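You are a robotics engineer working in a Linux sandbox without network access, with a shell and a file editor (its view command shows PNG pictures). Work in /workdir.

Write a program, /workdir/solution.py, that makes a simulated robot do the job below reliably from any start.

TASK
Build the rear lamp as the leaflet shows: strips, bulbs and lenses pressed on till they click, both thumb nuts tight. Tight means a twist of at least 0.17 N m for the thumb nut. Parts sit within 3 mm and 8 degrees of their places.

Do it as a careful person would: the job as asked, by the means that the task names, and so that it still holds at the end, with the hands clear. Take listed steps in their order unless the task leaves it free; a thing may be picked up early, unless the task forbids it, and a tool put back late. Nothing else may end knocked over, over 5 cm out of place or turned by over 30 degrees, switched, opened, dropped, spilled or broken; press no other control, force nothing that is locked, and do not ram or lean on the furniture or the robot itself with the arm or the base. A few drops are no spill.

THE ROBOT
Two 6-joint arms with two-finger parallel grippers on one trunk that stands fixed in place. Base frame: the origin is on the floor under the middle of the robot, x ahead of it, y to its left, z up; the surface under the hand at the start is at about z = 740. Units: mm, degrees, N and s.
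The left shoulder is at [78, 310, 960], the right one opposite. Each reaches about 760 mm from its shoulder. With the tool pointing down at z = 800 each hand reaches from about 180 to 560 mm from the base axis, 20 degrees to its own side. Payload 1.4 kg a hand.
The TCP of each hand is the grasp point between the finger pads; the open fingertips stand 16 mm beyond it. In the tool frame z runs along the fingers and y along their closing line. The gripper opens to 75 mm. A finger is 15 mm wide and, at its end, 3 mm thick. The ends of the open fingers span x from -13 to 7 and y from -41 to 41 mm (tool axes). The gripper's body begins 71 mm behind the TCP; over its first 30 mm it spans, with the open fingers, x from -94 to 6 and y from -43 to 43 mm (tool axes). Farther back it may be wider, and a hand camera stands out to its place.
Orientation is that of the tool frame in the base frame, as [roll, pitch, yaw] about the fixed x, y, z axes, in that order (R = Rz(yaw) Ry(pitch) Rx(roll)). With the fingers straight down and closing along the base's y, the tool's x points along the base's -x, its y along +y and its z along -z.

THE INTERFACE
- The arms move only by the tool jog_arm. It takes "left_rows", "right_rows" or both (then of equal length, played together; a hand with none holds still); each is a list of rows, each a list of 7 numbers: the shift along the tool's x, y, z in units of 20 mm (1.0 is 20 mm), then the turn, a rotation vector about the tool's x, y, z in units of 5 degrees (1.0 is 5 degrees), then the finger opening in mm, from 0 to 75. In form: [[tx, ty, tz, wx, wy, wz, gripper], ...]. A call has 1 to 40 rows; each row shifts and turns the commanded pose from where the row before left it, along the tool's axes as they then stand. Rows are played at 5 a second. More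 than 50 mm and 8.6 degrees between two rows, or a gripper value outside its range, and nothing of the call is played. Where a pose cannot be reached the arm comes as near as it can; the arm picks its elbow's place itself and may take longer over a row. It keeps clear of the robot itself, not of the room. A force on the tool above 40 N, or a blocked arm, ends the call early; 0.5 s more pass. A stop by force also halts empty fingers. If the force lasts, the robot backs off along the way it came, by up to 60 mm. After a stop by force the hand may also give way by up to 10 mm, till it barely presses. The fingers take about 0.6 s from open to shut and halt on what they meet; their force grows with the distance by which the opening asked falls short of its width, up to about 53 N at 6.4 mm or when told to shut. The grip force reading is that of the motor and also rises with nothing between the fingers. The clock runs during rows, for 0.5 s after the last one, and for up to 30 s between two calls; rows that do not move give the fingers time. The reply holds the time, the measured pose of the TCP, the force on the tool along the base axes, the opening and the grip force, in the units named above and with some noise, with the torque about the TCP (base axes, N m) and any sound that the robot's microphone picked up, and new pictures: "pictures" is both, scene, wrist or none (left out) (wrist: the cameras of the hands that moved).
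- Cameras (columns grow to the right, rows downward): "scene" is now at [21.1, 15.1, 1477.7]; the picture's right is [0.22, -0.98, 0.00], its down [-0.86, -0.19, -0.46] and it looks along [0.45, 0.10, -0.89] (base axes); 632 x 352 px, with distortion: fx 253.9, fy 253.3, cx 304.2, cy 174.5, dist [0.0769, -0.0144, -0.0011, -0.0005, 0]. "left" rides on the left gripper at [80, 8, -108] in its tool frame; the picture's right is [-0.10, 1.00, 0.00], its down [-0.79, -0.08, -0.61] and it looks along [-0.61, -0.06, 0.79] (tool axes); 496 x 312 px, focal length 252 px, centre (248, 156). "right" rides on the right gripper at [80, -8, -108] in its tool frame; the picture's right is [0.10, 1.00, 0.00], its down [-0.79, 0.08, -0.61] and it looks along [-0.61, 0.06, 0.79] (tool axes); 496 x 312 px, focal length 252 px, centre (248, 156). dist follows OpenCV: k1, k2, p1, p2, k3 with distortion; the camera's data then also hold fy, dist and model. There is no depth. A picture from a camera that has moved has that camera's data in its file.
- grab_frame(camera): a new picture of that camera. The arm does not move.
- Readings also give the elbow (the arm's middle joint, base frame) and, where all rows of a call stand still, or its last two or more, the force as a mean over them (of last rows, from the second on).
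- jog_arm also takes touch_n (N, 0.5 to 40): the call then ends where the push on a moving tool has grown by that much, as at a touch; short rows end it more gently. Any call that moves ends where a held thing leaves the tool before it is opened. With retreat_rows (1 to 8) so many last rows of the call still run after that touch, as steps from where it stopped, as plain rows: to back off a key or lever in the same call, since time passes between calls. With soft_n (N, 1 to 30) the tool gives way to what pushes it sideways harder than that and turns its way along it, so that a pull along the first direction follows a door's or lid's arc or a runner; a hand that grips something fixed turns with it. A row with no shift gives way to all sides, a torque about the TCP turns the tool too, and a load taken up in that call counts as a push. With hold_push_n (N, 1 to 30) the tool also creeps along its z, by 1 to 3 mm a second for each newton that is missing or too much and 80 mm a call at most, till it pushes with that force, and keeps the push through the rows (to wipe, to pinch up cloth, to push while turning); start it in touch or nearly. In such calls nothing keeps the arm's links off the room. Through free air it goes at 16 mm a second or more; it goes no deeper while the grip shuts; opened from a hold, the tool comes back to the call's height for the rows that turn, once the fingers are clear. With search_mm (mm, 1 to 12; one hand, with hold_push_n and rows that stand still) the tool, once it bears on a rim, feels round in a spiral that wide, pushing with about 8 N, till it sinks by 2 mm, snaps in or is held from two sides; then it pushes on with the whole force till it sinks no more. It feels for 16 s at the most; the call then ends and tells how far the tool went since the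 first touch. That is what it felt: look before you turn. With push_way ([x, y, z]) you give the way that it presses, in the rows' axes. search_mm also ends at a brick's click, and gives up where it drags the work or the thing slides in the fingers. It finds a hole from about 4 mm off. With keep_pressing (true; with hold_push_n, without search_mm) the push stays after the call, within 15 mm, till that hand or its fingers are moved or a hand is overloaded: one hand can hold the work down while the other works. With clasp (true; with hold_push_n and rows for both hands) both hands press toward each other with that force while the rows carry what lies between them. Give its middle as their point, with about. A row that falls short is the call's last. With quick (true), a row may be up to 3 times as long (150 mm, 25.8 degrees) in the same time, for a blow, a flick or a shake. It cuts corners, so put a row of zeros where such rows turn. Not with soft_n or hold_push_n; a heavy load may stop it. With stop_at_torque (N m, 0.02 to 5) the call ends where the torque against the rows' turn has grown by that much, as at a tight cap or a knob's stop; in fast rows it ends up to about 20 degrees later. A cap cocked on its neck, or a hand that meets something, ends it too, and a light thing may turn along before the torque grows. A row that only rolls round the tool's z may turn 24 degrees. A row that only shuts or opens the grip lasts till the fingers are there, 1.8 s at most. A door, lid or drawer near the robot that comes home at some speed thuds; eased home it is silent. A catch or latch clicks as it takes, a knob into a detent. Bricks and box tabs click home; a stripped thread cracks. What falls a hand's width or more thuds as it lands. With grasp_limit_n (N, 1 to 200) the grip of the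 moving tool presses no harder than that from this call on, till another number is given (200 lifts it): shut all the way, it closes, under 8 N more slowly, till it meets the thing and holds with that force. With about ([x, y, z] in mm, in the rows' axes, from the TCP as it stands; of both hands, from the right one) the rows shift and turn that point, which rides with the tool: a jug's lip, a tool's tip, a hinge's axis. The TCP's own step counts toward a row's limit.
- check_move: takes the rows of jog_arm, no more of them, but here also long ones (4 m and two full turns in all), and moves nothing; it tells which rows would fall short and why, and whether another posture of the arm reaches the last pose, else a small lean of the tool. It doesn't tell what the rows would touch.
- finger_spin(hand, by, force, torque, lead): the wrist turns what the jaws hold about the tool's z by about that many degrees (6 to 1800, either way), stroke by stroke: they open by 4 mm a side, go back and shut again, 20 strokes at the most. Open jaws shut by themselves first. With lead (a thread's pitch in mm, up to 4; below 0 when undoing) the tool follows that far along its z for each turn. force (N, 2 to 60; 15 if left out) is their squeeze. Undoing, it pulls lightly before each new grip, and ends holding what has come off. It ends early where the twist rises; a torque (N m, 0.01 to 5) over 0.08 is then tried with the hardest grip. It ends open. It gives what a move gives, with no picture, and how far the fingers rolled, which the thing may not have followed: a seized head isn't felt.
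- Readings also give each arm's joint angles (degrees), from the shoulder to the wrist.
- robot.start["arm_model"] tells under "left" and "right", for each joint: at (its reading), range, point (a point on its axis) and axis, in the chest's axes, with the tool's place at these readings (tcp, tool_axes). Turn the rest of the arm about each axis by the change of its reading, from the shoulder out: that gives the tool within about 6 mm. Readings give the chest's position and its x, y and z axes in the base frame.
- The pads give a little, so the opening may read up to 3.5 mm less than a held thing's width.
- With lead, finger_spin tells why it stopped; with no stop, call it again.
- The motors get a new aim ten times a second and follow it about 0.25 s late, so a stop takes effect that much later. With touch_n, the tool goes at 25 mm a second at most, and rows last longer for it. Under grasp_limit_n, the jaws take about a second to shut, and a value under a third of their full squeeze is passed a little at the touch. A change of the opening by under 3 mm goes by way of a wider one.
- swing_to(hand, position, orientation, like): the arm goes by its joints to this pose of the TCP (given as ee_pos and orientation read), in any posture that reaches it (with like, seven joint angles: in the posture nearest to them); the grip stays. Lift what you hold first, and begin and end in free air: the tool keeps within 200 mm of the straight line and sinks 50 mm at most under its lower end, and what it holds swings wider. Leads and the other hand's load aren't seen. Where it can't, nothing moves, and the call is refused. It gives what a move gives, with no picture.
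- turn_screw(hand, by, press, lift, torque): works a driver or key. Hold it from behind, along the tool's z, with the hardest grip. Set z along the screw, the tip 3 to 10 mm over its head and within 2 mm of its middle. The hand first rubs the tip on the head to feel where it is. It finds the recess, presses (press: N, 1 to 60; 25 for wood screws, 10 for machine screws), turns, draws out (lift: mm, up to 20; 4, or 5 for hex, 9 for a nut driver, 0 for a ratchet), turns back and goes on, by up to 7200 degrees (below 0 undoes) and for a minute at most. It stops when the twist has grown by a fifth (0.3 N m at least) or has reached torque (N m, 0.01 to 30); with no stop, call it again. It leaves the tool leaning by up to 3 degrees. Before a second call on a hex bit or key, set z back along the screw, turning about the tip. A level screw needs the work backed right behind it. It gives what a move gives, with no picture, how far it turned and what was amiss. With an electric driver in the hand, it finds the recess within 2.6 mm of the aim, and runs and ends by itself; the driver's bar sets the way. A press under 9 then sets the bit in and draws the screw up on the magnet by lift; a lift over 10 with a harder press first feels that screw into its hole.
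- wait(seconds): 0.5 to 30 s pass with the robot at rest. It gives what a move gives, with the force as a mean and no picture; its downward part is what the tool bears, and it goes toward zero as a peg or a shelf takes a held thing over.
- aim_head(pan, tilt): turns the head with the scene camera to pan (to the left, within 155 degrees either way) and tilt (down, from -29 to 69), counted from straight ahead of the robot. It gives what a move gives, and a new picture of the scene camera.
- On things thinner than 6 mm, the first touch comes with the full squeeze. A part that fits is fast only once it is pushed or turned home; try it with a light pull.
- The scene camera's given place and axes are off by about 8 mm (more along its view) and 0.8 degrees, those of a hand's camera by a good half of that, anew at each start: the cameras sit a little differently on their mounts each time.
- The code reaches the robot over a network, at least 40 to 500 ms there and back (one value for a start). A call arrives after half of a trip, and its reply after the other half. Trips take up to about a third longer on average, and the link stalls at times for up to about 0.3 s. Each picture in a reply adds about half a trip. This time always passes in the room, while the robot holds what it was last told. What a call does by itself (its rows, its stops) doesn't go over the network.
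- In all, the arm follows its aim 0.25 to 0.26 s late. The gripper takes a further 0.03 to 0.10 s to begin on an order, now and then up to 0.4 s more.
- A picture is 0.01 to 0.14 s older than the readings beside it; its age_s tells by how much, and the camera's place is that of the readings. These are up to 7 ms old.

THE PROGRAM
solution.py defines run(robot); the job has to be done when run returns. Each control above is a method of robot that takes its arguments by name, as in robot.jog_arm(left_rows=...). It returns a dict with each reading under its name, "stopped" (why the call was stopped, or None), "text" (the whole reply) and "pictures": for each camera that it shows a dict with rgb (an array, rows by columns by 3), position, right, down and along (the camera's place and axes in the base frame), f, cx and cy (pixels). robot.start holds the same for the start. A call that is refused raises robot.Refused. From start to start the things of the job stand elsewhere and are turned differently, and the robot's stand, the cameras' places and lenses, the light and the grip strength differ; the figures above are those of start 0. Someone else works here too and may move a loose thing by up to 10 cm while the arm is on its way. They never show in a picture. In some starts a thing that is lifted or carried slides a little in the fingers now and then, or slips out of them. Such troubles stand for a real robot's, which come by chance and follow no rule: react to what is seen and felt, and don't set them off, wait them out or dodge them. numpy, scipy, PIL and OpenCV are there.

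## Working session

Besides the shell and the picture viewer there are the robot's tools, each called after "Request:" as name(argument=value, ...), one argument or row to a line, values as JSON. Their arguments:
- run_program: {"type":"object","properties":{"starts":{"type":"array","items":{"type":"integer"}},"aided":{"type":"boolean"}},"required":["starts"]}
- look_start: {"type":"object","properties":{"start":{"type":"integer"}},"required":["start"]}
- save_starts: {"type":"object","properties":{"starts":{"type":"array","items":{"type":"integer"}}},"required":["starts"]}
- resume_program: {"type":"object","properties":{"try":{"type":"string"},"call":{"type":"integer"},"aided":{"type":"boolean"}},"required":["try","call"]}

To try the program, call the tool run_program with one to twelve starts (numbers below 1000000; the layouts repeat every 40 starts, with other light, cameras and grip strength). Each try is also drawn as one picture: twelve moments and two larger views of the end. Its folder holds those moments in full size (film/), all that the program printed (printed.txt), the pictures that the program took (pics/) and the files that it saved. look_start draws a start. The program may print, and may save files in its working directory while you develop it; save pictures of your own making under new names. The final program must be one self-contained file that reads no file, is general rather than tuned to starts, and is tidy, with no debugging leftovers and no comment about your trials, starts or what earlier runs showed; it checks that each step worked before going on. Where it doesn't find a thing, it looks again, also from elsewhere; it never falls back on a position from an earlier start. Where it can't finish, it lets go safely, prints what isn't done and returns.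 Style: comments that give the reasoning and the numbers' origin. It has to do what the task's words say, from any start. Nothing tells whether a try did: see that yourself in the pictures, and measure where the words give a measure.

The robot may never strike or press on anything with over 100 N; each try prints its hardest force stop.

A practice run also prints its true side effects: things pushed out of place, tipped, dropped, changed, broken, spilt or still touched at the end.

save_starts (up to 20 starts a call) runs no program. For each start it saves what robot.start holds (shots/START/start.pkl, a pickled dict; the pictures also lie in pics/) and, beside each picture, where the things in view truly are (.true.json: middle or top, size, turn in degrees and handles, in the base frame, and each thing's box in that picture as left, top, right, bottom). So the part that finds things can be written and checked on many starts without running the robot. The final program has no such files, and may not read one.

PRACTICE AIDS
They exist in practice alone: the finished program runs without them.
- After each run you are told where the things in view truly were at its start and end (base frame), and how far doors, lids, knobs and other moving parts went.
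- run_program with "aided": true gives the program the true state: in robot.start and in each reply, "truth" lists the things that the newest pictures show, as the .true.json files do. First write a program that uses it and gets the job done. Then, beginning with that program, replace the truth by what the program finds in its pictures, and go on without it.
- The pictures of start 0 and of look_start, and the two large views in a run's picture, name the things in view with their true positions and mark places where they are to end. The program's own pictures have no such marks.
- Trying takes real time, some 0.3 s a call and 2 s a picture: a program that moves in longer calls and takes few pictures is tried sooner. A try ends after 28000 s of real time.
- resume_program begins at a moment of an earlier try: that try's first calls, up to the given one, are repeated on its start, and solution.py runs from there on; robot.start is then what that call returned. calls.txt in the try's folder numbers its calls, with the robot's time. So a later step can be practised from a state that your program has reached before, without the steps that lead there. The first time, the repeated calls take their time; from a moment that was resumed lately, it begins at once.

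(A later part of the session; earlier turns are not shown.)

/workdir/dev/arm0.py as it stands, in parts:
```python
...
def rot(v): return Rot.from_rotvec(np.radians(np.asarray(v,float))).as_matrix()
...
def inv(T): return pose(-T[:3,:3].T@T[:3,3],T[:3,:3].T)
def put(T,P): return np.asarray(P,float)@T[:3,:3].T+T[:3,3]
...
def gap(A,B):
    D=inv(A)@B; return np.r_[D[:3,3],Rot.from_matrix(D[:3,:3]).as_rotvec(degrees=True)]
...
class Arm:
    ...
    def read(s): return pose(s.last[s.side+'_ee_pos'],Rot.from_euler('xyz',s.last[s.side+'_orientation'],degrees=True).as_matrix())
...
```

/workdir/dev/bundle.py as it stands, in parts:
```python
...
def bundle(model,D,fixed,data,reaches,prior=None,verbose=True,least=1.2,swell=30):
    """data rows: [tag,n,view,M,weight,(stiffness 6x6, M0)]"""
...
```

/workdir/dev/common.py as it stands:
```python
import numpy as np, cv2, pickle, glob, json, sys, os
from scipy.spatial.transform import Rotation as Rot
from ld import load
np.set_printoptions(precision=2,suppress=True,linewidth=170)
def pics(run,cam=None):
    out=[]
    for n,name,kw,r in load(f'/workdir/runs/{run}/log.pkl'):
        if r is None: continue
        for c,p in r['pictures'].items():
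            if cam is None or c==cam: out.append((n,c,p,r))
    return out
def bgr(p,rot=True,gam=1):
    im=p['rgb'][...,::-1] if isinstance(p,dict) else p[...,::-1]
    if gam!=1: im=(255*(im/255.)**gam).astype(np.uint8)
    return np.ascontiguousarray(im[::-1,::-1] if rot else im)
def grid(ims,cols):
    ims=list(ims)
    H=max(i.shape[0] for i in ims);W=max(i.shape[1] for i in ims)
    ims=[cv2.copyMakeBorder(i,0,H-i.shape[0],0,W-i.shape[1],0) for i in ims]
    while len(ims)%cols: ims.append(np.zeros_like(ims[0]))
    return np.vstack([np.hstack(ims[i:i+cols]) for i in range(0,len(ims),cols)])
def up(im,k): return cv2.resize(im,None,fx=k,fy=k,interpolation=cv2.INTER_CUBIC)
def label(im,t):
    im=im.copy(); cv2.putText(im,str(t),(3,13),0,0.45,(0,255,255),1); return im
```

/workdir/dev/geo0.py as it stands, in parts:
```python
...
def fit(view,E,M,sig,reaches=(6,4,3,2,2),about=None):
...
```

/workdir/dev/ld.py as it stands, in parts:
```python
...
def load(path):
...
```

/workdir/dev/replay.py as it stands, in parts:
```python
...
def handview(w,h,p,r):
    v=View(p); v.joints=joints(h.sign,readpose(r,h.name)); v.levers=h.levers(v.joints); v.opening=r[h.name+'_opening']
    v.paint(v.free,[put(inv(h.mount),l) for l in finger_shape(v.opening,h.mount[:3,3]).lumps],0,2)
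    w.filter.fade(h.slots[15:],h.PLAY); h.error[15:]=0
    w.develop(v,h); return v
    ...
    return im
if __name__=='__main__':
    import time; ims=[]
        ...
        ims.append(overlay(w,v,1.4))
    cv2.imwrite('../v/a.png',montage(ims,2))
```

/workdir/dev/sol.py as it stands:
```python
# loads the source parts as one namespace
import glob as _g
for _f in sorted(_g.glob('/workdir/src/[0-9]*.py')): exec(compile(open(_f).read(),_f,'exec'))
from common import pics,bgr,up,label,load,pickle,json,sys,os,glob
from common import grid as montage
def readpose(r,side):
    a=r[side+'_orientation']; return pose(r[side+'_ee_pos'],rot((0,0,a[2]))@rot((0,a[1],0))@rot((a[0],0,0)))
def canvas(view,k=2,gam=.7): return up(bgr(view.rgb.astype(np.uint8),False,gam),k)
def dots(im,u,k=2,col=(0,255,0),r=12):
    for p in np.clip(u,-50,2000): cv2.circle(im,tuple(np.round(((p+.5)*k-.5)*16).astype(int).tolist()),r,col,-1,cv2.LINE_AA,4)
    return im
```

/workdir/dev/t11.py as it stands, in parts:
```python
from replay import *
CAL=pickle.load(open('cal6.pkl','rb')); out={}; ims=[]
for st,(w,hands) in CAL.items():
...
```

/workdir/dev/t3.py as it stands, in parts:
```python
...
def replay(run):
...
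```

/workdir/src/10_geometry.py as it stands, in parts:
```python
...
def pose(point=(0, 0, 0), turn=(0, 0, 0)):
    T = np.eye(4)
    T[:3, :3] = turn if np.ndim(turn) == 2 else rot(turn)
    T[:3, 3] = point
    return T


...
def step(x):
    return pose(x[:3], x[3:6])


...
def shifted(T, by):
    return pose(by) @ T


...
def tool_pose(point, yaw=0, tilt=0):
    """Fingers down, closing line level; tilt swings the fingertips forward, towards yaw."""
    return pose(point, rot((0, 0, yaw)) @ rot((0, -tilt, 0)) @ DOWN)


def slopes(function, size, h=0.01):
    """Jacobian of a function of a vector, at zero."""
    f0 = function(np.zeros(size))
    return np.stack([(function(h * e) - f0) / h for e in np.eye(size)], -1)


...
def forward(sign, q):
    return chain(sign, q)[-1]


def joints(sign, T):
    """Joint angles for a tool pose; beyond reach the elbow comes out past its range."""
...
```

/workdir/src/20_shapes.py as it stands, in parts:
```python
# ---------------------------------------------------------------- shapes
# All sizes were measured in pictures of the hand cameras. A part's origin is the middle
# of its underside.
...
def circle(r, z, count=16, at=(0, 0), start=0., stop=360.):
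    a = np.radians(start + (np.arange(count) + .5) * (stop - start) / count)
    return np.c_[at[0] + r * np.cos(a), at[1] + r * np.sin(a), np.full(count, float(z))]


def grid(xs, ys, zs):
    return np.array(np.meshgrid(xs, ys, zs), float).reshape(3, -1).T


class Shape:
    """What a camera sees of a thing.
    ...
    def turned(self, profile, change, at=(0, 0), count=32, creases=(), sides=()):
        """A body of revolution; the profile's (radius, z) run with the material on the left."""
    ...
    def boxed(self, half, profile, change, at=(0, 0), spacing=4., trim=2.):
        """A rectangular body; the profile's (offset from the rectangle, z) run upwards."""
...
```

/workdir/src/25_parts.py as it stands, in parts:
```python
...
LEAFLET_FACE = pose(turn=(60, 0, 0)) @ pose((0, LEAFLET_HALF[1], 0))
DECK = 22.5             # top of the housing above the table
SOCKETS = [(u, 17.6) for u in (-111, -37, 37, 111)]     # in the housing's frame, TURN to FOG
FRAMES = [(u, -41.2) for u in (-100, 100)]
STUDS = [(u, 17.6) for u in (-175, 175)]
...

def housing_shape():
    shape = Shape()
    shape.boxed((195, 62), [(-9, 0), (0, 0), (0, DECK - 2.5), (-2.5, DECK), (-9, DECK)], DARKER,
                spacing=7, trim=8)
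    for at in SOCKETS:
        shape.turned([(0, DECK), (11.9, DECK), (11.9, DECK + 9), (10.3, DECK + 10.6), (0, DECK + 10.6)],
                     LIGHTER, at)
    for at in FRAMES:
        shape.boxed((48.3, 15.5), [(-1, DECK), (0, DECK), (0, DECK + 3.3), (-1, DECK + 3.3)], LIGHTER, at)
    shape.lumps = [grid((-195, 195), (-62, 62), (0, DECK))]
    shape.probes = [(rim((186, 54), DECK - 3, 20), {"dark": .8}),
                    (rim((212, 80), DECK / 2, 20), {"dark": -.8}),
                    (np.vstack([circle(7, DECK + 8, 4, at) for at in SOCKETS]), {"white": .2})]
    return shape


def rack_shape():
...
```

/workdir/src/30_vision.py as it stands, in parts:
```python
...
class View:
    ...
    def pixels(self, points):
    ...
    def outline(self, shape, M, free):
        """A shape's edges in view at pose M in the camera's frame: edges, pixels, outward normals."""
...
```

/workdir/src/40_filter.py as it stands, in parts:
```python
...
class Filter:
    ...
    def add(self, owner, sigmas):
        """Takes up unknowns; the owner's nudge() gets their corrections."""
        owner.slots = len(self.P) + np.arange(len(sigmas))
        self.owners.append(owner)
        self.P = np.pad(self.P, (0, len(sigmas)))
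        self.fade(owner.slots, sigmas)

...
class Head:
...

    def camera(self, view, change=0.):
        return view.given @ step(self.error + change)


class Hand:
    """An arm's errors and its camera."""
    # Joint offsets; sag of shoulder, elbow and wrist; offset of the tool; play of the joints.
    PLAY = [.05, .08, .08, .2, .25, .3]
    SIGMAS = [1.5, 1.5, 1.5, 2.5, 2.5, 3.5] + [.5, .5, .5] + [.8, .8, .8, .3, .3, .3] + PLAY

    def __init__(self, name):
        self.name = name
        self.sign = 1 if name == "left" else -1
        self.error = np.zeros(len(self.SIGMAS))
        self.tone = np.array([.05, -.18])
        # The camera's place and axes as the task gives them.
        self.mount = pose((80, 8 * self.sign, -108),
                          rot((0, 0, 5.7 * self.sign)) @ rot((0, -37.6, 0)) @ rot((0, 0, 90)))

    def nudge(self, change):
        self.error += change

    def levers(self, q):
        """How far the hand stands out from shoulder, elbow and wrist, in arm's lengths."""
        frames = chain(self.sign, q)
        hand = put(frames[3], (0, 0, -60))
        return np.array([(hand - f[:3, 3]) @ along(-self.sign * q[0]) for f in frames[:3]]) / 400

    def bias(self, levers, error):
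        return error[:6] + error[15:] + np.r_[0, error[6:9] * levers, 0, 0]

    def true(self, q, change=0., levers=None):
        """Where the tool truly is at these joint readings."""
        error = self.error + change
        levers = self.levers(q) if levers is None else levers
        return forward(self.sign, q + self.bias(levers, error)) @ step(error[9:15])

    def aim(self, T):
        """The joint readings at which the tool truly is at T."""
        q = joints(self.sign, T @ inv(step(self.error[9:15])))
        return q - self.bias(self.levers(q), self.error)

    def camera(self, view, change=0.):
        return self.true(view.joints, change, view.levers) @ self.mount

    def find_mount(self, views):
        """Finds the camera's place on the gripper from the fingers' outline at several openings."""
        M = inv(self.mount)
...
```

```bash
cd /workdir && python - <<'E'
s=open('src/25_parts.py').read()
a=s.index("def housing_shape"); b=s.index("    shape.lumps = [grid((-195, 195)")
s=s[:a]+'''def housing_shape():
    shape = Shape()
    shape.boxed((194.4, 61), [(-9, DECK - 22), (0, DECK - 22), (0, DECK - 2.3), (-2.3, DECK), (-9, DECK)],
                DARKER, spacing=7, trim=8)
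    shape.edges[:, 13] = .1     # the rounded, glossy sides give a poor outline
    for u, v in SOCKETS:
        shape.turned([(0, DECK), (11.8, DECK), (11.8, DECK + 9.6), (0, DECK + 9.6)], LIGHTER, (u, v))
        shape.edges[-64:-32, 13] = .3
        for side in (-1, 1):    # the slot
            shape.add(grid(u + np.linspace(-6, 6, 6), [v + 2.7 * side], [DECK + 8.5]),
                      (0, -side, 0), UP, LIGHTER, True)
    top = DECK + 4.5
    for at in FRAMES:           # only their top edges are sharp
        shape.boxed((48.7, 15.75), [(0, DECK), (0, top), (-1, top)], LIGHTER, at)
        shape.boxed((46.1, 13.15), [(1, top), (0, top), (0, DECK)], LIGHTER, at)
'''+s[b:]
s=s.replace("(u, 17.6)","(u, 18)").replace("(u, -41.2)","(u, -41)").replace("DECK = 22.5 ","DECK = 23.  ")
open('src/25_parts.py','w').write(s)
s=open('src/40_filter.py').read()
a=s.index("class Hand:"); b=s.index("    def camera(self, view, change=0.):\n        return self.true")
s=s[:a]+'''class Hand:
    """An arm's errors and its camera."""
    # Offsets of the joints, of the arm's foot and of the tool, and the play of the joints.
    PLAY = [.05, .08, .08, .2, .25, .3]
    SIGMAS = [1.5, 1.5, 1.5, 4, 2.5, 3.5] + [4, 4, 4] + [.8, .8, .8, .3, .3, .3] + PLAY

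    def __init__(self, name):
        self.name = name
        self.sign = 1 if name == "left" else -1
        self.error = np.zeros(len(self.SIGMAS))
        self.tone = np.array([.05, -.18])
        # The camera's place and axes as the task gives them.
        self.mount = pose((80, 8 * self.sign, -108),
                          rot((0, 0, 5.7 * self.sign)) @ rot((0, -37.6, 0)) @ rot((0, 0, 90)))
        # The joints are off by degrees, yet in the middle of its work the hand is off by
        # a few mm only: there the foot's offset makes up for them.
        middle = np.array([400, 250 * self.sign, 800])
        q = joints(self.sign, tool_pose(middle))
        self.swing = slopes(lambda d: forward(self.sign, q + d)[:3, 3], 6)

    def nudge(self, change):
        self.error += change

    def true(self, q, change=0.):
        """Where the tool truly is at these joint readings."""
        error = self.error + change
        T = forward(self.sign, q + error[:6] + error[15:]) @ step(error[9:15])
        return shifted(T, error[6:9] - self.swing @ error[:6])

    def aim(self, T):
        """The joint readings at which the tool truly is at T."""
        error = self.error
        T = shifted(T, self.swing @ error[:6] - error[6:9]) @ inv(step(error[9:15]))
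        return joints(self.sign, T) - error[:6] - error[15:]

'''+s[b:].replace("self.true(view.joints, change, view.levers)","self.true(view.joints, change)")
open('src/40_filter.py','w').write(s)
s=open('dev/replay.py').read().replace(" v.levers=h.levers(v.joints);","")
open('dev/replay.py','w').write(s)
E
cd dev && OMP_NUM_THREADS=1 python t10.py > ../v/o.txt; grep -c ok ../v/o.txt; grep -c NO ../v/o.txt; head -60 ../v/o.txt | cut -c1-170; grep -v '^[0-9]' ../v/o.txt
```

```text
141
18
41 l 8 s0.89 ok 290 0.94 d 1.0 [-7.1 -2.  -4.6 -0.2  1.7 -1.5] [24.4 19.6  9.4  4.1  3.3  3.9]
41 l 9 s0.82 ok 441 0.86 d 0.6 [ 0.2  0.6 -0.3 -0.  -0.2  0. ] [4.1 5.  1.5 0.5 0.5 0.4]
41 l 10 s0.82 ok 219 0.92 d 0.9 [ 1.6  0.2 -0.8  0.  -0.3  0.2] [3.1 3.5 1.6 0.4 0.4 0.4]
41 l 11 s0.00 ok 427 0.93 d 0.9 [ 0.9  0.1 -0.2 -0.  -0.1 -0.2] [1.7 2.2 0.7 0.3 0.3 0.4]
41 l 12 s0.00 ok 305 0.83 d 1.0 [-0.2  1.3 -0.3  0.2  0.2  0.1] [1.6 2.3 0.8 0.4 0.4 0.3]
41 l 13 s0.00 ok 258 0.92 d 1.4 [ 1.6  0.8 -0.2  0.2 -0.2 -0.3] [1.6 2.  0.6 0.4 0.4 0.3]
41 l 14 s0.00 ok 403 0.93 d 1.1 [-0.9  0.1  0.5  0.1  0.   0.1] [1.5 1.6 1.1 0.3 0.3 0.3]
41 l 15 s0.00 ok 370 0.84 d 1.7 [-0.3 -2.   0.6 -0.3  0.   0. ] [1.4 1.6 0.7 0.3 0.3 0.3]
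41 l 27 s0.00 ok 66 0.95 d 0.9 [-0.9  0.9 -0.2  0.2  0.1 -0. ] [1.6 2.3 1.4 0.3 0.3 0.3]
41 l 31 s0.00 ok 85 0.98 d 1.7 [-1.2 -0.6 -0.9 -0.   0.2  0.2] [1.8 2.1 1.4 0.3 0.3 0.3]
    [-0.32  0.15  0.33  0.48 -1.28  1.14 -1.75 -0.07  0.02  0.   -0.42 -0.22 -0.04  0.18  0.04  0.    0.    0.    0.    0.    0.  ]
41 r 44 s0.73 ok 397 0.81 d 1.3 [ -4.6 -29.2   1.8  -2.8   0.7   3. ] [18.  33.2 28.1  4.2  3.1  3.9]
41 r 46 s0.59 ok 328 0.84 d 2.9 [-5.   1.1  9.8  0.4  0.9  0.2] [3.7 8.  4.3 0.5 0.4 0.4]
41 r 47 s0.84 ok 211 0.76 d 2.1 [-3.2  0.7  3.8  0.5  0.6  0. ] [2.6 2.5 2.  0.4 0.4 0.4]
41 r 48 s0.00 ok 339 0.9 d 1.8 [ 1.   3.3  0.4  0.6 -0.2 -0.4] [2.  2.2 1.7 0.4 0.4 0.4]
41 r 49 s0.00 ok 359 0.59 d 1.6 [ 1.2  1.9  1.1  0.2  0.1 -0.4] [2.1 1.9 1.8 0.3 0.3 0.3]
41 r 50 s0.00 ok 82 0.82 d 1.9 [ 0.5 -3.5 -0.7 -0.3 -0.   0.3] [1.6 2.  1.6 0.3 0.3 0.3]
41 r 55 s0.80 ok 279 0.64 d 0.6 [ 0.1  1.3 -0.3  0.  -0.  -0.1] [1.7 2.7 2.6 0.3 0.3 0.3]
41 r 56 s0.83 ok 175 0.78 d 1.2 [ 1.1 -2.5 -1.8 -0.2 -0.2  0.1] [1.7 2.7 2.5 0.3 0.3 0.3]
41 r 59 s0.00 ok 326 0.64 d 1.8 [-0.4  2.8 -0.6  0.4 -0.  -0. ] [1.6 2.3 2.1 0.3 0.3 0.3]
41 r 61 s0.00 NO 181 0.51 d 1.3 [ 0.6  1.  -0.9 -0.  -0.  -0.3] [1.7 2.3 2.  0.3 0.3 0.3]
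41 r 64 s0.58 ok 326 0.67 d 0.7 [ 0.5  1.3 -0.8  0.  -0.1 -0.1] [1.5 2.6 2.4 0.3 0.3 0.3]
    [ 0.05  1.11 -0.42 -1.61  1.51  2.84 -1.29 -1.13 -2.37  0.49  0.02  0.12 -0.19 -0.11  0.02  0.    0.    0.    0.    0.    0.  ]
[363.05 285.33 739.98] -88.70917443243766
43 l 8 s0.88 ok 176 0.75 d 1.2 [-29.1  12.3   3.    3.    3.5  -1.1] [29.  23.4 16.6  4.   3.3  3.9]
43 l 9 s0.95 ok 318 0.79 d 1.4 [ 5.7  0.3 -1.6  0.2 -0.3  0.2] [4.3 5.1 2.5 0.5 0.5 0.5]
43 l 10 s0.92 ok 286 0.8 d 1.6 [ 1.6 -3.  -1.2  0.2 -0.2 -0.2] [3.7 3.8 2.5 0.4 0.4 0.4]
43 l 11 s0.00 ok 387 0.82 d 1.4 [-0.8 -0.6 -1.6  0.2  0.1 -0.2] [2.2 2.1 2.  0.3 0.3 0.4]
43 l 12 s0.00 ok 317 0.67 d 2.2 [ 1.9 -2.5  0.7 -0.  -0.1  0.1] [1.9 1.9 1.1 0.4 0.4 0.4]
43 l 13 s0.00 ok 271 0.78 d 2.2 [-2.7 -2.1  0.5 -0.   0.3 -0.2] [1.8 1.9 1.  0.4 0.4 0.3]
43 l 14 s0.00 ok 421 0.85 d 1.3 [ 1.3 -0.4  0.3  0.1 -0.1  0.2] [1.6 2.2 1.3 0.3 0.3 0.3]
43 l 15 s0.00 NO 325 0.18 d 0.9 [ 0.8  0.4  0.2  0.1 -0.2 -0.1] [1.5 1.6 1.  0.3 0.3 0.3]
43 l 17 s0.00 ok 117 0.84 d 2.1 [-2.6 -2.8  0.4 -0.2  0.3 -0.1] [1.7 2.  1.4 0.3 0.3 0.3]
43 l 18 s0.00 ok 189 0.69 d 0.8 [-0.9  0.1 -0.1  0.1  0.  -0.1] [1.7 1.6 1.5 0.3 0.3 0.3]
43 l 19 s0.00 ok 80 0.84 d 1.4 [ 0.8 -0.2 -0.2  0.1 -0.1 -0.2] [1.7 1.8 1.5 0.3 0.3 0.3]
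43 l 21 s0.00 ok 207 0.87 d 1.3 [ 1.8  1.1 -0.2  0.1 -0.1  0.3] [1.6 1.6 1.2 0.3 0.3 0.3]
43 l 22 s0.00 ok 318 0.56 d 1.0 [-0.6  0.1  0.1 -0.  -0.  -0.1] [1.6 1.4 1.4 0.3 0.3 0.3]
43 l 23 s0.00 ok 202 0.8 d 1.2 [ 0.9  1.2 -0.6  0.2  0.1  0.3] [1.6 1.6 1.4 0.3 0.3 0.3]
43 l 25 s0.00 ok 294 0.74 d 1.2 [ 2.1  0.3  0.  -0.  -0.2  0.2] [1.8 1.5 1.4 0.3 0.3 0.3]
43 l 27 s0.00 ok 335 0.86 d 0.6 [-0.5  0.6 -0.   0.   0.  -0.1] [1.5 1.7 1.2 0.2 0.3 0.3]
43 l 29 s0.00 ok 143 0.69 d 1.5 [ 0.1 -2.2  0.5 -0.2 -0.   0. ] [1.4 2.  1.4 0.3 0.3 0.3]
43 l 36 s0.00 ok 149 0.75 d 0.4 [ 0.7 -0.6 -0.  -0.  -0.1  0.1] [1.9 2.1 1.9 0.3 0.3 0.3]
    [ 0.95  0.08 -0.51 -4.56  1.26  2.33 -1.22 -2.25 -1.8   0.37 -0.49 -0.27 -0.11  0.03  0.03  0.    0.    0.    0.    0.    0.  ]
43 r 46 s0.90 ok 167 0.75 d 1.0 [  6.7  11.4 -14.4   0.8   2.2   3.3] [35.6 23.6 32.8  3.2  4.1  3.9]
43 r 47 s0.82 ok 241 0.79 d 1.1 [ 2.3  0.1  2.7  0.2 -0.2  0.4] [4.2 4.  4.7 0.5 0.6 0.7]
43 r 48 s0.72 NO 184 0.17 d 3.6 [ 4.3  8.1 -1.2  0.6 -0.3  0.9] [2.4 2.6 2.2 0.5 0.4 0.5]
43 r 49 s0.89 ok 323 0.82 d 1.4 [-0.2 -3.1  1.1 -0.1  0.  -0.4] [2.5 2.6 2.3 0.5 0.5 0.5]
43 r 50 s0.62 ok 346 0.78 d 1.8 [ 2.8  0.8  2.2  0.1 -0.5  0. ] [2.4 2.6 2.  0.4 0.3 0.4]
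43 r 52 s0.00 ok 186 0.77 d 1.1 [-1.6 -0.7 -1.4 -0.   0.2 -0.1] [1.8 2.1 1.8 0.3 0.3 0.4]
43 r 53 s0.00 ok 361 0.66 d 1.6 [-1.  -2.2 -0.7  0.  -0.  -0.3] [1.7 2.2 2.  0.4 0.3 0.3]
43 r 54 s0.00 ok 250 0.7 d 0.7 [ 0.2  1.3 -0.6  0.2  0.   0.1] [1.7 2.1 2.  0.3 0.3 0.3]
43 r 56 s0.00 NO 159 0.19 d 2.0 [-1.7 -3.2 -1.1  0.   0.1 -0.6] [1.5 2.4 1.9 0.3 0.3 0.3]
43 r 58 s0.00 ok 275 0.71 d 1.5 [-1.5 -0.6 -2.  -0.1  0.2 -0.1] [1.5 2.2 1.8 0.3 0.3 0.3]
43 r 61 s0.56 NO 214 0.14 d 3.3 [-3.  -8.2 -3.5 -0.3  0.5 -0.6] [1.6 2.9 2.8 0.3 0.3 0.3]
    [-0.17 -0.2   0.46 -2.36 -0.07  2.81 -1.72 -0.66 -1.51  0.21 -0.36  0.01 -0.15 -0.04  0.06  0.    0.    0.    0.    0.    0.  ]
[528.62 198.79 740.01] 90.9525424143014
44 l 8 s0.88 ok 233 0.94 d 0.9 [ 12.2 -13.7  -1.1  -2.2  -0.4  -2.2] [25.1 20.8 11.1  4.   3.3  3.9]
44 l 9 s0.81 ok 442 0.89 d 1.5 [ 0.8 -1.4 -1.5 -0.4 -0.5 -0.1] [4.  5.  1.6 0.5 0.5 0.5]
44 l 10 s0.83 ok 275 0.92 d 2.0 [ 1.1 -2.1 -2.6 -0.4 -0.5  0.2] [3.1 3.4 1.7 0.4 0.4 0.4]
44 l 11 s0.00 ok 419 0.94 d 1.4 [ 1.6 -0.2  0.  -0.  -0.1 -0.3] [1.7 2.2 0.8 0.3 0.3 0.4]
    [-0.32  0.15  0.33  0.48 -1.28  1.14 -1.75 -0.07  0.02  0.   -0.42 -0.22 -0.04  0.18  0.04  0.    0.    0.    0.    0.    0.  ]
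    [ 0.05  1.11 -0.42 -1.61  1.51  2.84 -1.29 -1.13 -2.37  0.49  0.02  0.12 -0.19 -0.11  0.02  0.    0.    0.    0.    0.    0.  ]
[363.05 285.33 739.98] -88.70917443243766
    [ 0.95  0.08 -0.51 -4.56  1.26  2.33 -1.22 -2.25 -1.8   0.37 -0.49 -0.27 -0.11  0.03  0.03  0.    0.    0.    0.    0.    0.  ]
    [-0.17 -0.2   0.46 -2.36 -0.07  2.81 -1.72 -0.66 -1.51  0.21 -0.36  0.01 -0.15 -0.04  0.06  0.    0.    0.    0.    0.    0.  ]
[528.62 198.79 740.01] 90.9525424143014
    [ 0.02  0.25  0.24 -2.43 -0.03  2.27 -0.81 -0.16  0.19 -0.15 -0.16 -0.27  0.13  0.11  0.    0.    0.    0.    0.    0.    0.  ]
    [ 0.34  0.44 -0.55 -3.84  1.17  1.26 -0.15  0.54 -1.86  0.4  -0.13  0.05 -0.1  -0.    0.03  0.    0.    0.    0.    0.    0.  ]
[383.2  250.36 740.  ] -89.94206619211128
    [ 0.08 -0.43  1.06  7.46 -1.24  0.67  0.42 -0.34 -0.76 -0.03 -0.46  0.14 -0.08  0.17  0.04  0.01  0.02  0.01  0.12  0.04  0.18]
    [-0.16 -0.13 -0.84  0.5   0.57  3.2  -1.12 -4.32 -4.19 -0.3  -0.51  0.23  0.04  0.44  0.06  0.    0.    0.    0.    0.    0.  ]
[481.41 220.46 740.01] -95.39027326939349
    [ 0.12  0.45 -0.13  1.49 -1.75  0.38 -0.14 -0.42  0.6   0.65 -0.36 -0.12 -0.   -0.05  0.04  0.    0.    0.    0.    0.    0.  ]
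    [-0.48  0.53 -0.37  1.43  0.06 -4.13 -1.55 -1.08 -0.35  0.63  0.32  0.03  0.14  0.02 -0.07  0.    0.    0.    0.    0.    0.  ]
[499.26  92.61 739.99] -84.87319829208289
    [-0.63  0.56 -0.16 -1.39 -0.55  1.08 -0.26 -0.28 -0.27  0.01 -0.1  -0.32  0.03  0.06  0.    0.    0.    0.    0.    0.    0.  ]
    [-0.02  0.47 -0.49  1.07  0.62  2.59  0.36 -0.38  0.17  0.17  0.24 -0.53 -0.01  0.18 -0.01  0.    0.    0.    0.    0.    0.  ]
[406.3  140.6  740.01] -91.3011390530746
```

```bash
cd /workdir/dev && cat > t21.py <<'E'
from sol import *
np.set_printoptions(precision=2)
for st in (44,47,55,64):
  L=load(f'/workdir/runs/006_start{st}/log.pkl')
  for side,sg in (('left',1),('right',-1)):
    cmd=readpose(L[0][3],side); R=[]
    for n,name,kw,r in L[1:]:
        if name!='jog_arm' or side+'_rows' not in kw: continue
        Q=[joints(sg,cmd)]
        for row in kw[side+'_rows']:
            cmd=cmd@step(np.r_[np.array(row[:3])*20,np.array(row[3:6])*5]); Q.append(joints(sg,cmd))
        if r['stopped'] or 'out of reach' in r['text']: cmd=readpose(r,side); continue
        q=joints(sg,readpose(r,side)); still=not any(abs(np.array(kw[side+'_rows'][-1][:6]))>1e-6)
        if still: R.append(np.r_[Q[-1]-Q[0],q-Q[-1],(Q[-2]-Q[-3]) if len(Q)>2 else np.zeros(6)])
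    R=np.array(R); out=[]
    for j in range(6):
        a=R[R[:,j]>1.5,6+j]; b=R[R[:,j]<-1.5,6+j]
        out.append('%5.2f(%.2f) %5.2f(%.2f)'%(a.mean(),a.std(),b.mean(),b.std()) if len(a) and len(b) else '-')
    print(st,side[0],' | '.join(out))
print(L[5][3]['text'])
E
OMP_NUM_THREADS=1 python t21.py
```

```text
44 l  0.06(0.25)  0.10(0.17) | -0.40(0.42) -0.01(0.35) |  0.42(0.41)  1.17(0.55) | -0.66(0.43) -0.32(0.27) | -0.20(0.21)  0.15(0.14) | -0.22(0.13)  0.07(0.18)
44 r -0.92(0.20) -0.62(0.08) | -0.04(0.80)  0.75(0.40) | -0.38(1.11)  1.40(1.66) | -1.29(0.76) -0.34(0.62) |  0.49(0.20)  0.87(0.22) | -0.63(0.40) -0.43(0.23)
47 l  0.65(0.30)  0.54(0.23) | -0.58(0.33) -0.19(0.30) |  0.77(0.72)  1.46(0.74) | -1.05(0.54) -0.15(0.46) | -0.03(0.15)  0.35(0.09) | -0.08(0.29)  0.27(0.14)
47 r -0.81(0.12) -0.82(0.17) |  0.02(0.58)  0.52(0.51) | -0.17(0.46)  0.70(1.30) | -0.75(0.71) -0.64(0.52) |  0.30(0.06)  0.74(0.16) | -0.82(0.10) -0.38(0.28)
55 l -0.02(0.17)  0.02(0.21) |  0.15(0.51) -0.00(0.22) |  0.01(0.34) -0.14(0.87) |  0.02(0.43)  0.19(0.27) | -0.18(0.09)  0.14(0.12) | -0.18(0.16)  0.24(0.14)
55 r  0.08(0.16)  0.03(0.14) | -0.07(0.33)  0.21(0.10) | -0.38(0.29) -0.14(0.43) | -0.03(0.30)  0.36(0.27) | -0.11(0.20)  0.20(0.15) | -0.08(0.14)  0.30(0.12)
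64 l  0.17(0.08)  0.17(0.11) | -0.24(0.32)  0.07(0.20) |  0.05(0.25)  0.60(0.49) | -0.45(0.42) -0.03(0.23) |  0.08(0.12)  0.40(0.17) | -0.16(0.04)  0.13(0.12)
64 r -0.16(0.21)  0.01(0.11) | -0.13(0.24)  0.19(0.36) |  0.09(0.49)  0.47(0.55) | -0.50(0.41) -0.29(0.43) | -0.26(0.23)  0.15(0.21) | -0.12(0.20)  0.10(0.26)
t: 11.8
left_ee_pos: [330.4, 488.7, 1149.6]
left_orientation: [179.4, 55.0, -145.8]
left_force: [-1.2, -0.2, -1.8]
left_mean force: [-0.71, -0.29, -1.37]
left_wrist_torque: [-0.02, 0.0, -0.01]
left_opening: 45.0
left_grip_force: 0.1
left_joint angles: [-34.8, -19.2, 0.0, 96.0, 48.1, 90.1, -0.3]
left_elbow: [5.1, 262.1, 1209.1]
right_ee_pos: [157.9, -513.1, 980.1]
right_orientation: [-179.8, -0.4, 110.9]
right_force: [-1.0, 0.5, -0.6]
right_mean force: [-0.8, 1.15, -0.39]
right_wrist_torque: [0.0, 0.01, -0.01]
right_opening: 74.9
right_grip_force: 0.2
right_joint angles: [-65.8, 1.7, 0.0, 102.9, 75.8, 90.2, 3.4]
right_elbow: [72.1, -326.1, 1223.9]
left joints allow a turn about the tool's z of: [120.0, -120.0]
chest position: [0.2, -0.0, 960.1]
chest axes: [[1.0, 0.0, 0.0], [0.0, 1.0, 0.0], [0.0, 0.0, 1.0]]
head pan, tilt: [18.1, 62.0]
stops so far: 1
```

```bash
cd /workdir/dev && cat > cu2.py <<'E'
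from replay import *
from bundle import bundle
CAL=pickle.load(open('cal6.pkl','rb'))
def closeups(key):
    out=[]
    for st in (41,43,44,47,55,64):
        L=load(f'/workdir/runs/006_start{st}/log.pkl'); w,hands=CAL[st]
        for k,(n,name,kw,r) in enumerate(L):
            if name=='note' and kw[0]=='closeup' and key in kw[1]['name']:
                j=k+1
                while j<len(L) and L[j][1]!='note' and not (L[j][3]['pictures']): j+=1
                if j<len(L) and L[j][1]!='note':
                    for c,p in L[j][3]['pictures'].items():
                        t=kw[1]; v=handview(w,hands[c],p,L[j][3]); T=pose((*t['centre'][:2],round((t['centre'][2]-t['size'][2]/2-740)/6)*6+740),(0,0,t['yaw']))
                        out.append((st,L[j][0],v,T,t,w))
    return out
def crop(v,M,shape,h,zc,size=300,tag=''):
    X=put(M,(0,0,zc)); u=v.pixels(X); k=size/(2*h*252/X[2])
    A=np.array([[-k,0,size/2+k*u[0]],[0,-k,size/2+k*u[1]]]); im=cv2.warpAffine(bgr(v.rgb.astype(np.uint8),False,.7),A,(size,size),flags=cv2.INTER_CUBIC)
    if shape is not None: dots(im,v.outline(shape,M,v.free)[1]@A[:,:2].T+A[:,2],1,r=12)
    return label(im,tag)
if __name__=='__main__':
    ims=[]
    for key,h,zc in (('lens',42,20),('cup',30,7),('nut',20,7),('bulb',24,17)):
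        C=closeups(key); C.sort(key=lambda c:norm(c[2].eye.camera(c[2])[:3,3]-c[3][:3,3])); n=0
        for st,k,v,T,t,w in C:
            M=inv(v.eye.camera(v))@T; u=v.pixels(put(M,(0,0,zc)))
            if not(60<u[0]<436 and 45<u[1]<200) or (key!='bulb' and 0): continue
            ims.append(crop(v,M,None,h,zc,300,f'{st}.{k} {t["name"]} {norm(M[:3,3]):.0f}')); n+=1
            if n==6: break
        print(key,len(C),t)
    cv2.imwrite('../v/a.png',montage(ims,6))
E
OMP_NUM_THREADS=1 python cu2.py
```

```text
lens 24 {'name': 'orange lens', 'centre': [466.0, 380.0, 760.0], 'size': [57.0, 57.0, 40.0], 'yaw': 66.0, 'tilt': 0, 'foot_top_z': [740.0, 780.0]}
cup 24 {'name': 'reflector cup', 'centre': [418.0, -96.0, 747.0], 'size': [43.0, 43.0, 15.0], 'yaw': -7.0, 'tilt': 0, 'foot_top_z': [740.0, 755.0]}
nut 7 {'name': 'thumb nut', 'centre': [570.0, -89.0, 747.0], 'size': [23.0, 23.0, 15.0], 'yaw': 96.0, 'tilt': 0, 'foot_top_z': [740.0, 755.0]}
bulb 72 {'name': 'white bulb', 'centre': [437.0, -197.0, 757.0], 'size': [18.0, 18.0, 34.0], 'yaw': -147.0, 'tilt': 0, 'foot_top_z': [740.0, 774.0]}
```

View /workdir/v/a.png

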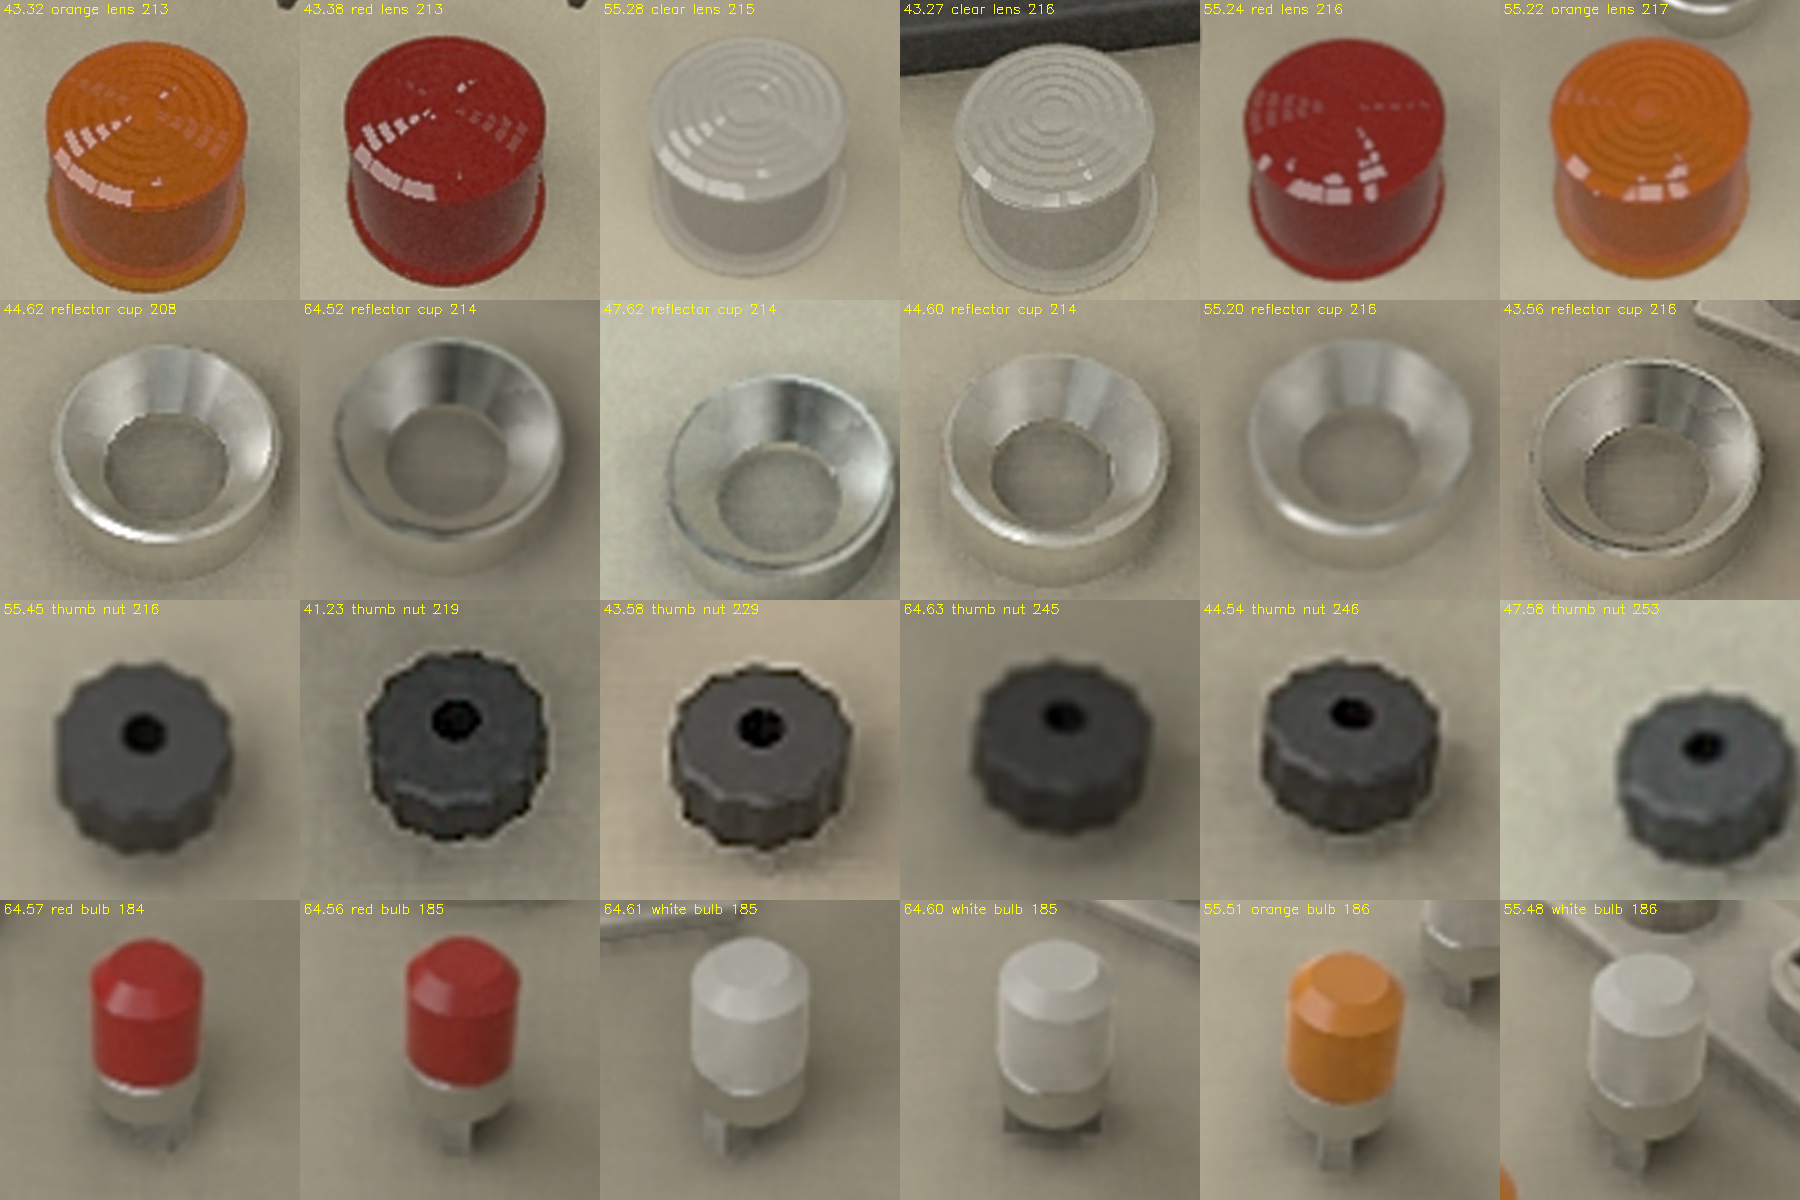

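```bash
cd /workdir/dev && cat > t22.py <<'E'
from cu2 import *
def lens(fr,fh,r,r2,sh,tr,h):
    s=Shape(); s.turned([(0,0),(fr,0),(fr,fh),(r,fh),(r2,sh),(tr,h),(0,h)],ANY,count=48,sides=[3]); s.drums=[(r2-.2,0,sh)]; return s
def cup(r,h,hr,hz,b):
    s=Shape(); s.turned([(hr,0),(r,0),(r,h-b),(r-b,h),(r-2,h)],ANY,count=40,sides=[1],creases=[]); s.edges[:40,13]=.3
    s.add(circle(hr,hz,32),-circle(1,0,32),circle(-.8,.6,32),ANY,True); return s
def nut(r,z0,h,hr):
    s=Shape(); s.turned([(0,z0),(r,z0),(r,h),(0,h)],DARKER,count=24,sides=[1]); s.add(circle(hr,h,12),-circle(1,0,12),UP,LIGHTER,True); return s
def bulb(r,z0,sh,tr,h):
    s=Shape(); s.turned([(0,z0),(r,z0),(r,sh),(tr,h),(0,h)],REDDER,count=24,sides=[1,2]); return s
def strip(l,w,h):
    s=Shape(); s.boxed((45,12),[(-1,0),(0,0),(0,h),(-1,h)],REDDER); s.edges[:,:2]*=(l/45,w/12); return s
ims=[]
for key,model,D,fixed,h,zc in (('lens',lens,dict(fr=28.5,fh=2.5,r=25.5,r2=25.5,sh=37.5,tr=23.5,h=40),['h'],42,20),
     ('cup',cup,dict(r=21.5,h=15,hr=13.5,hz=1,b=.5),['h'],30,7),('nut',nut,dict(r=11.1,z0=6,h=15,hr=2.8),['h'],20,7),
     ('bulb',bulb,dict(r=9,z0=15.5,sh=30,tr=5.5,h=34),['h'],24,17),('strip',strip,dict(l=45,w=12,h=14),['l'],60,7)):
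    data=[]
    for st,k,v,T,t,w in closeups(key):
        if key=='bulb' and 'white' in t['name']: continue
        M=inv(v.eye.camera(v))@T; u=v.pixels(put(M,(0,0,zc)))
        if not(40<u[0]<456 and 40<u[1]<220): continue
        S=model(**D); P=np.diag(np.square([2.5,2.5,1.2,.4,.4,1 if key=='strip' else .1])); rng=np.random.default_rng(0); best=(0,)
        for i in range(8):
            x,_,sh,n=v.fit(S,M,P,v.free,(5,3,2,2),start=rng.normal(size=6)*[2,2,0,0,0,0]*(i>0))
            if sh>best[0]: best=sh,x
        if best[0]>.5: data.append([st,k,v,M@step(best[1]),1,(np.linalg.inv(P)*.3,M)])
    print(key,len(data)); D,sh=bundle(model,D,fixed,data,(3,3,3,2,2,2,2,2,2,2)); print(sh.round(1))
    print(np.mean([gap(d[5][1],d[3]) for d in data],0))
    data.sort(key=lambda d:norm(d[3][:3,3]))
    if key!='strip': ims+=[crop(d[2],d[3],model(**D),h,zc,300,f'{d[0]}.{d[1]}') for d in data[:6]]
cv2.imwrite('../v/a.png',montage(ims,6))
E
OMP_NUM_THREADS=1 python t22.py
```

```text
lens 22
0.175 0.87 swell -0.0 {'fr': 29.06, 'fh': 3.25, 'r': 26.34, 'r2': 26.29, 'sh': 36.68, 'tr': 21.98, 'h': 40.0}
0.161 0.88 swell -0.0 {'fr': 29.07, 'fh': 3.33, 'r': 26.37, 'r2': 26.32, 'sh': 36.67, 'tr': 21.95, 'h': 40.0}
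[0.9 0.9 0.8 0.9 0.7 1.  0.9 0.9 1.  0.7 0.9 0.8 0.9 0.7 0.9 0.9 0.9 0.7 1.  0.9 1.  0.7]
[-0.15 -0.2   0.14  0.01 -0.01  0.  ]
cup 21
0.445 0.6 swell 0.0 {'r': 21.1, 'h': 15.0, 'hr': 13.43, 'hz': 1.74, 'b': -0.03}
0.422 0.61 swell -0.0 {'r': 21.08, 'h': 15.0, 'hr': 13.42, 'hz': 1.78, 'b': -0.02}
[0.6 0.6 0.7 0.7 0.7 0.6 0.5 0.6 0.6 0.7 0.6 0.6 0.6 0.5 0.6 0.6 0.7 0.6 0.6 0.6 0.6]
[-0.17  0.07 -0.09  0.02 -0.04 -0.  ]
nut 6
0.219 0.98 swell -0.01 {'r': 11.22, 'z0': 4.89, 'h': 15.0, 'hr': 2.78}
0.214 0.98 swell -0.01 {'r': 11.22, 'z0': 4.84, 'h': 15.0, 'hr': 2.78}
[1. 1. 1. 1. 1. 1.]
[-1.5   1.27 -0.46  0.05  0.    0.  ]
bulb 53
0.119 1.0 swell -0.0 {'r': 8.64, 'z0': 16.97, 'sh': 30.65, 'tr': 5.48, 'h': 34.0}
0.119 1.0 swell -0.0 {'r': 8.64, 'z0': 16.97, 'sh': 30.65, 'tr': 5.48, 'h': 34.0}
[1.  1.  1.  1.  1.  1.  1.  1.  1.  1.  1.  1.  1.  1.  1.  1.  1.  1.  1.  1.  1.  1.  1.  1.  1.  1.  1.  1.  0.9 0.9 1.  1.  1.  1.  1.  1.  1.  1.  1.  1.  1.  1.
 1.  1.  1.  1.  1.  1.  1.  1.  1.  1.  1. ]
[ 0.61  0.13 -0.29  0.01  0.01 -0.  ]
strip 6
0.112 0.98 swell -0.0 {'l': 45.0, 'w': 11.92, 'h': 11.82}
0.113 0.98 swell -0.0 {'l': 45.0, 'w': 11.91, 'h': 11.87}
[1.  1.  1.  0.9 1.  1. ]
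[ 0.35  0.77 -0.13 -0.01 -0.09 -0.26]
```

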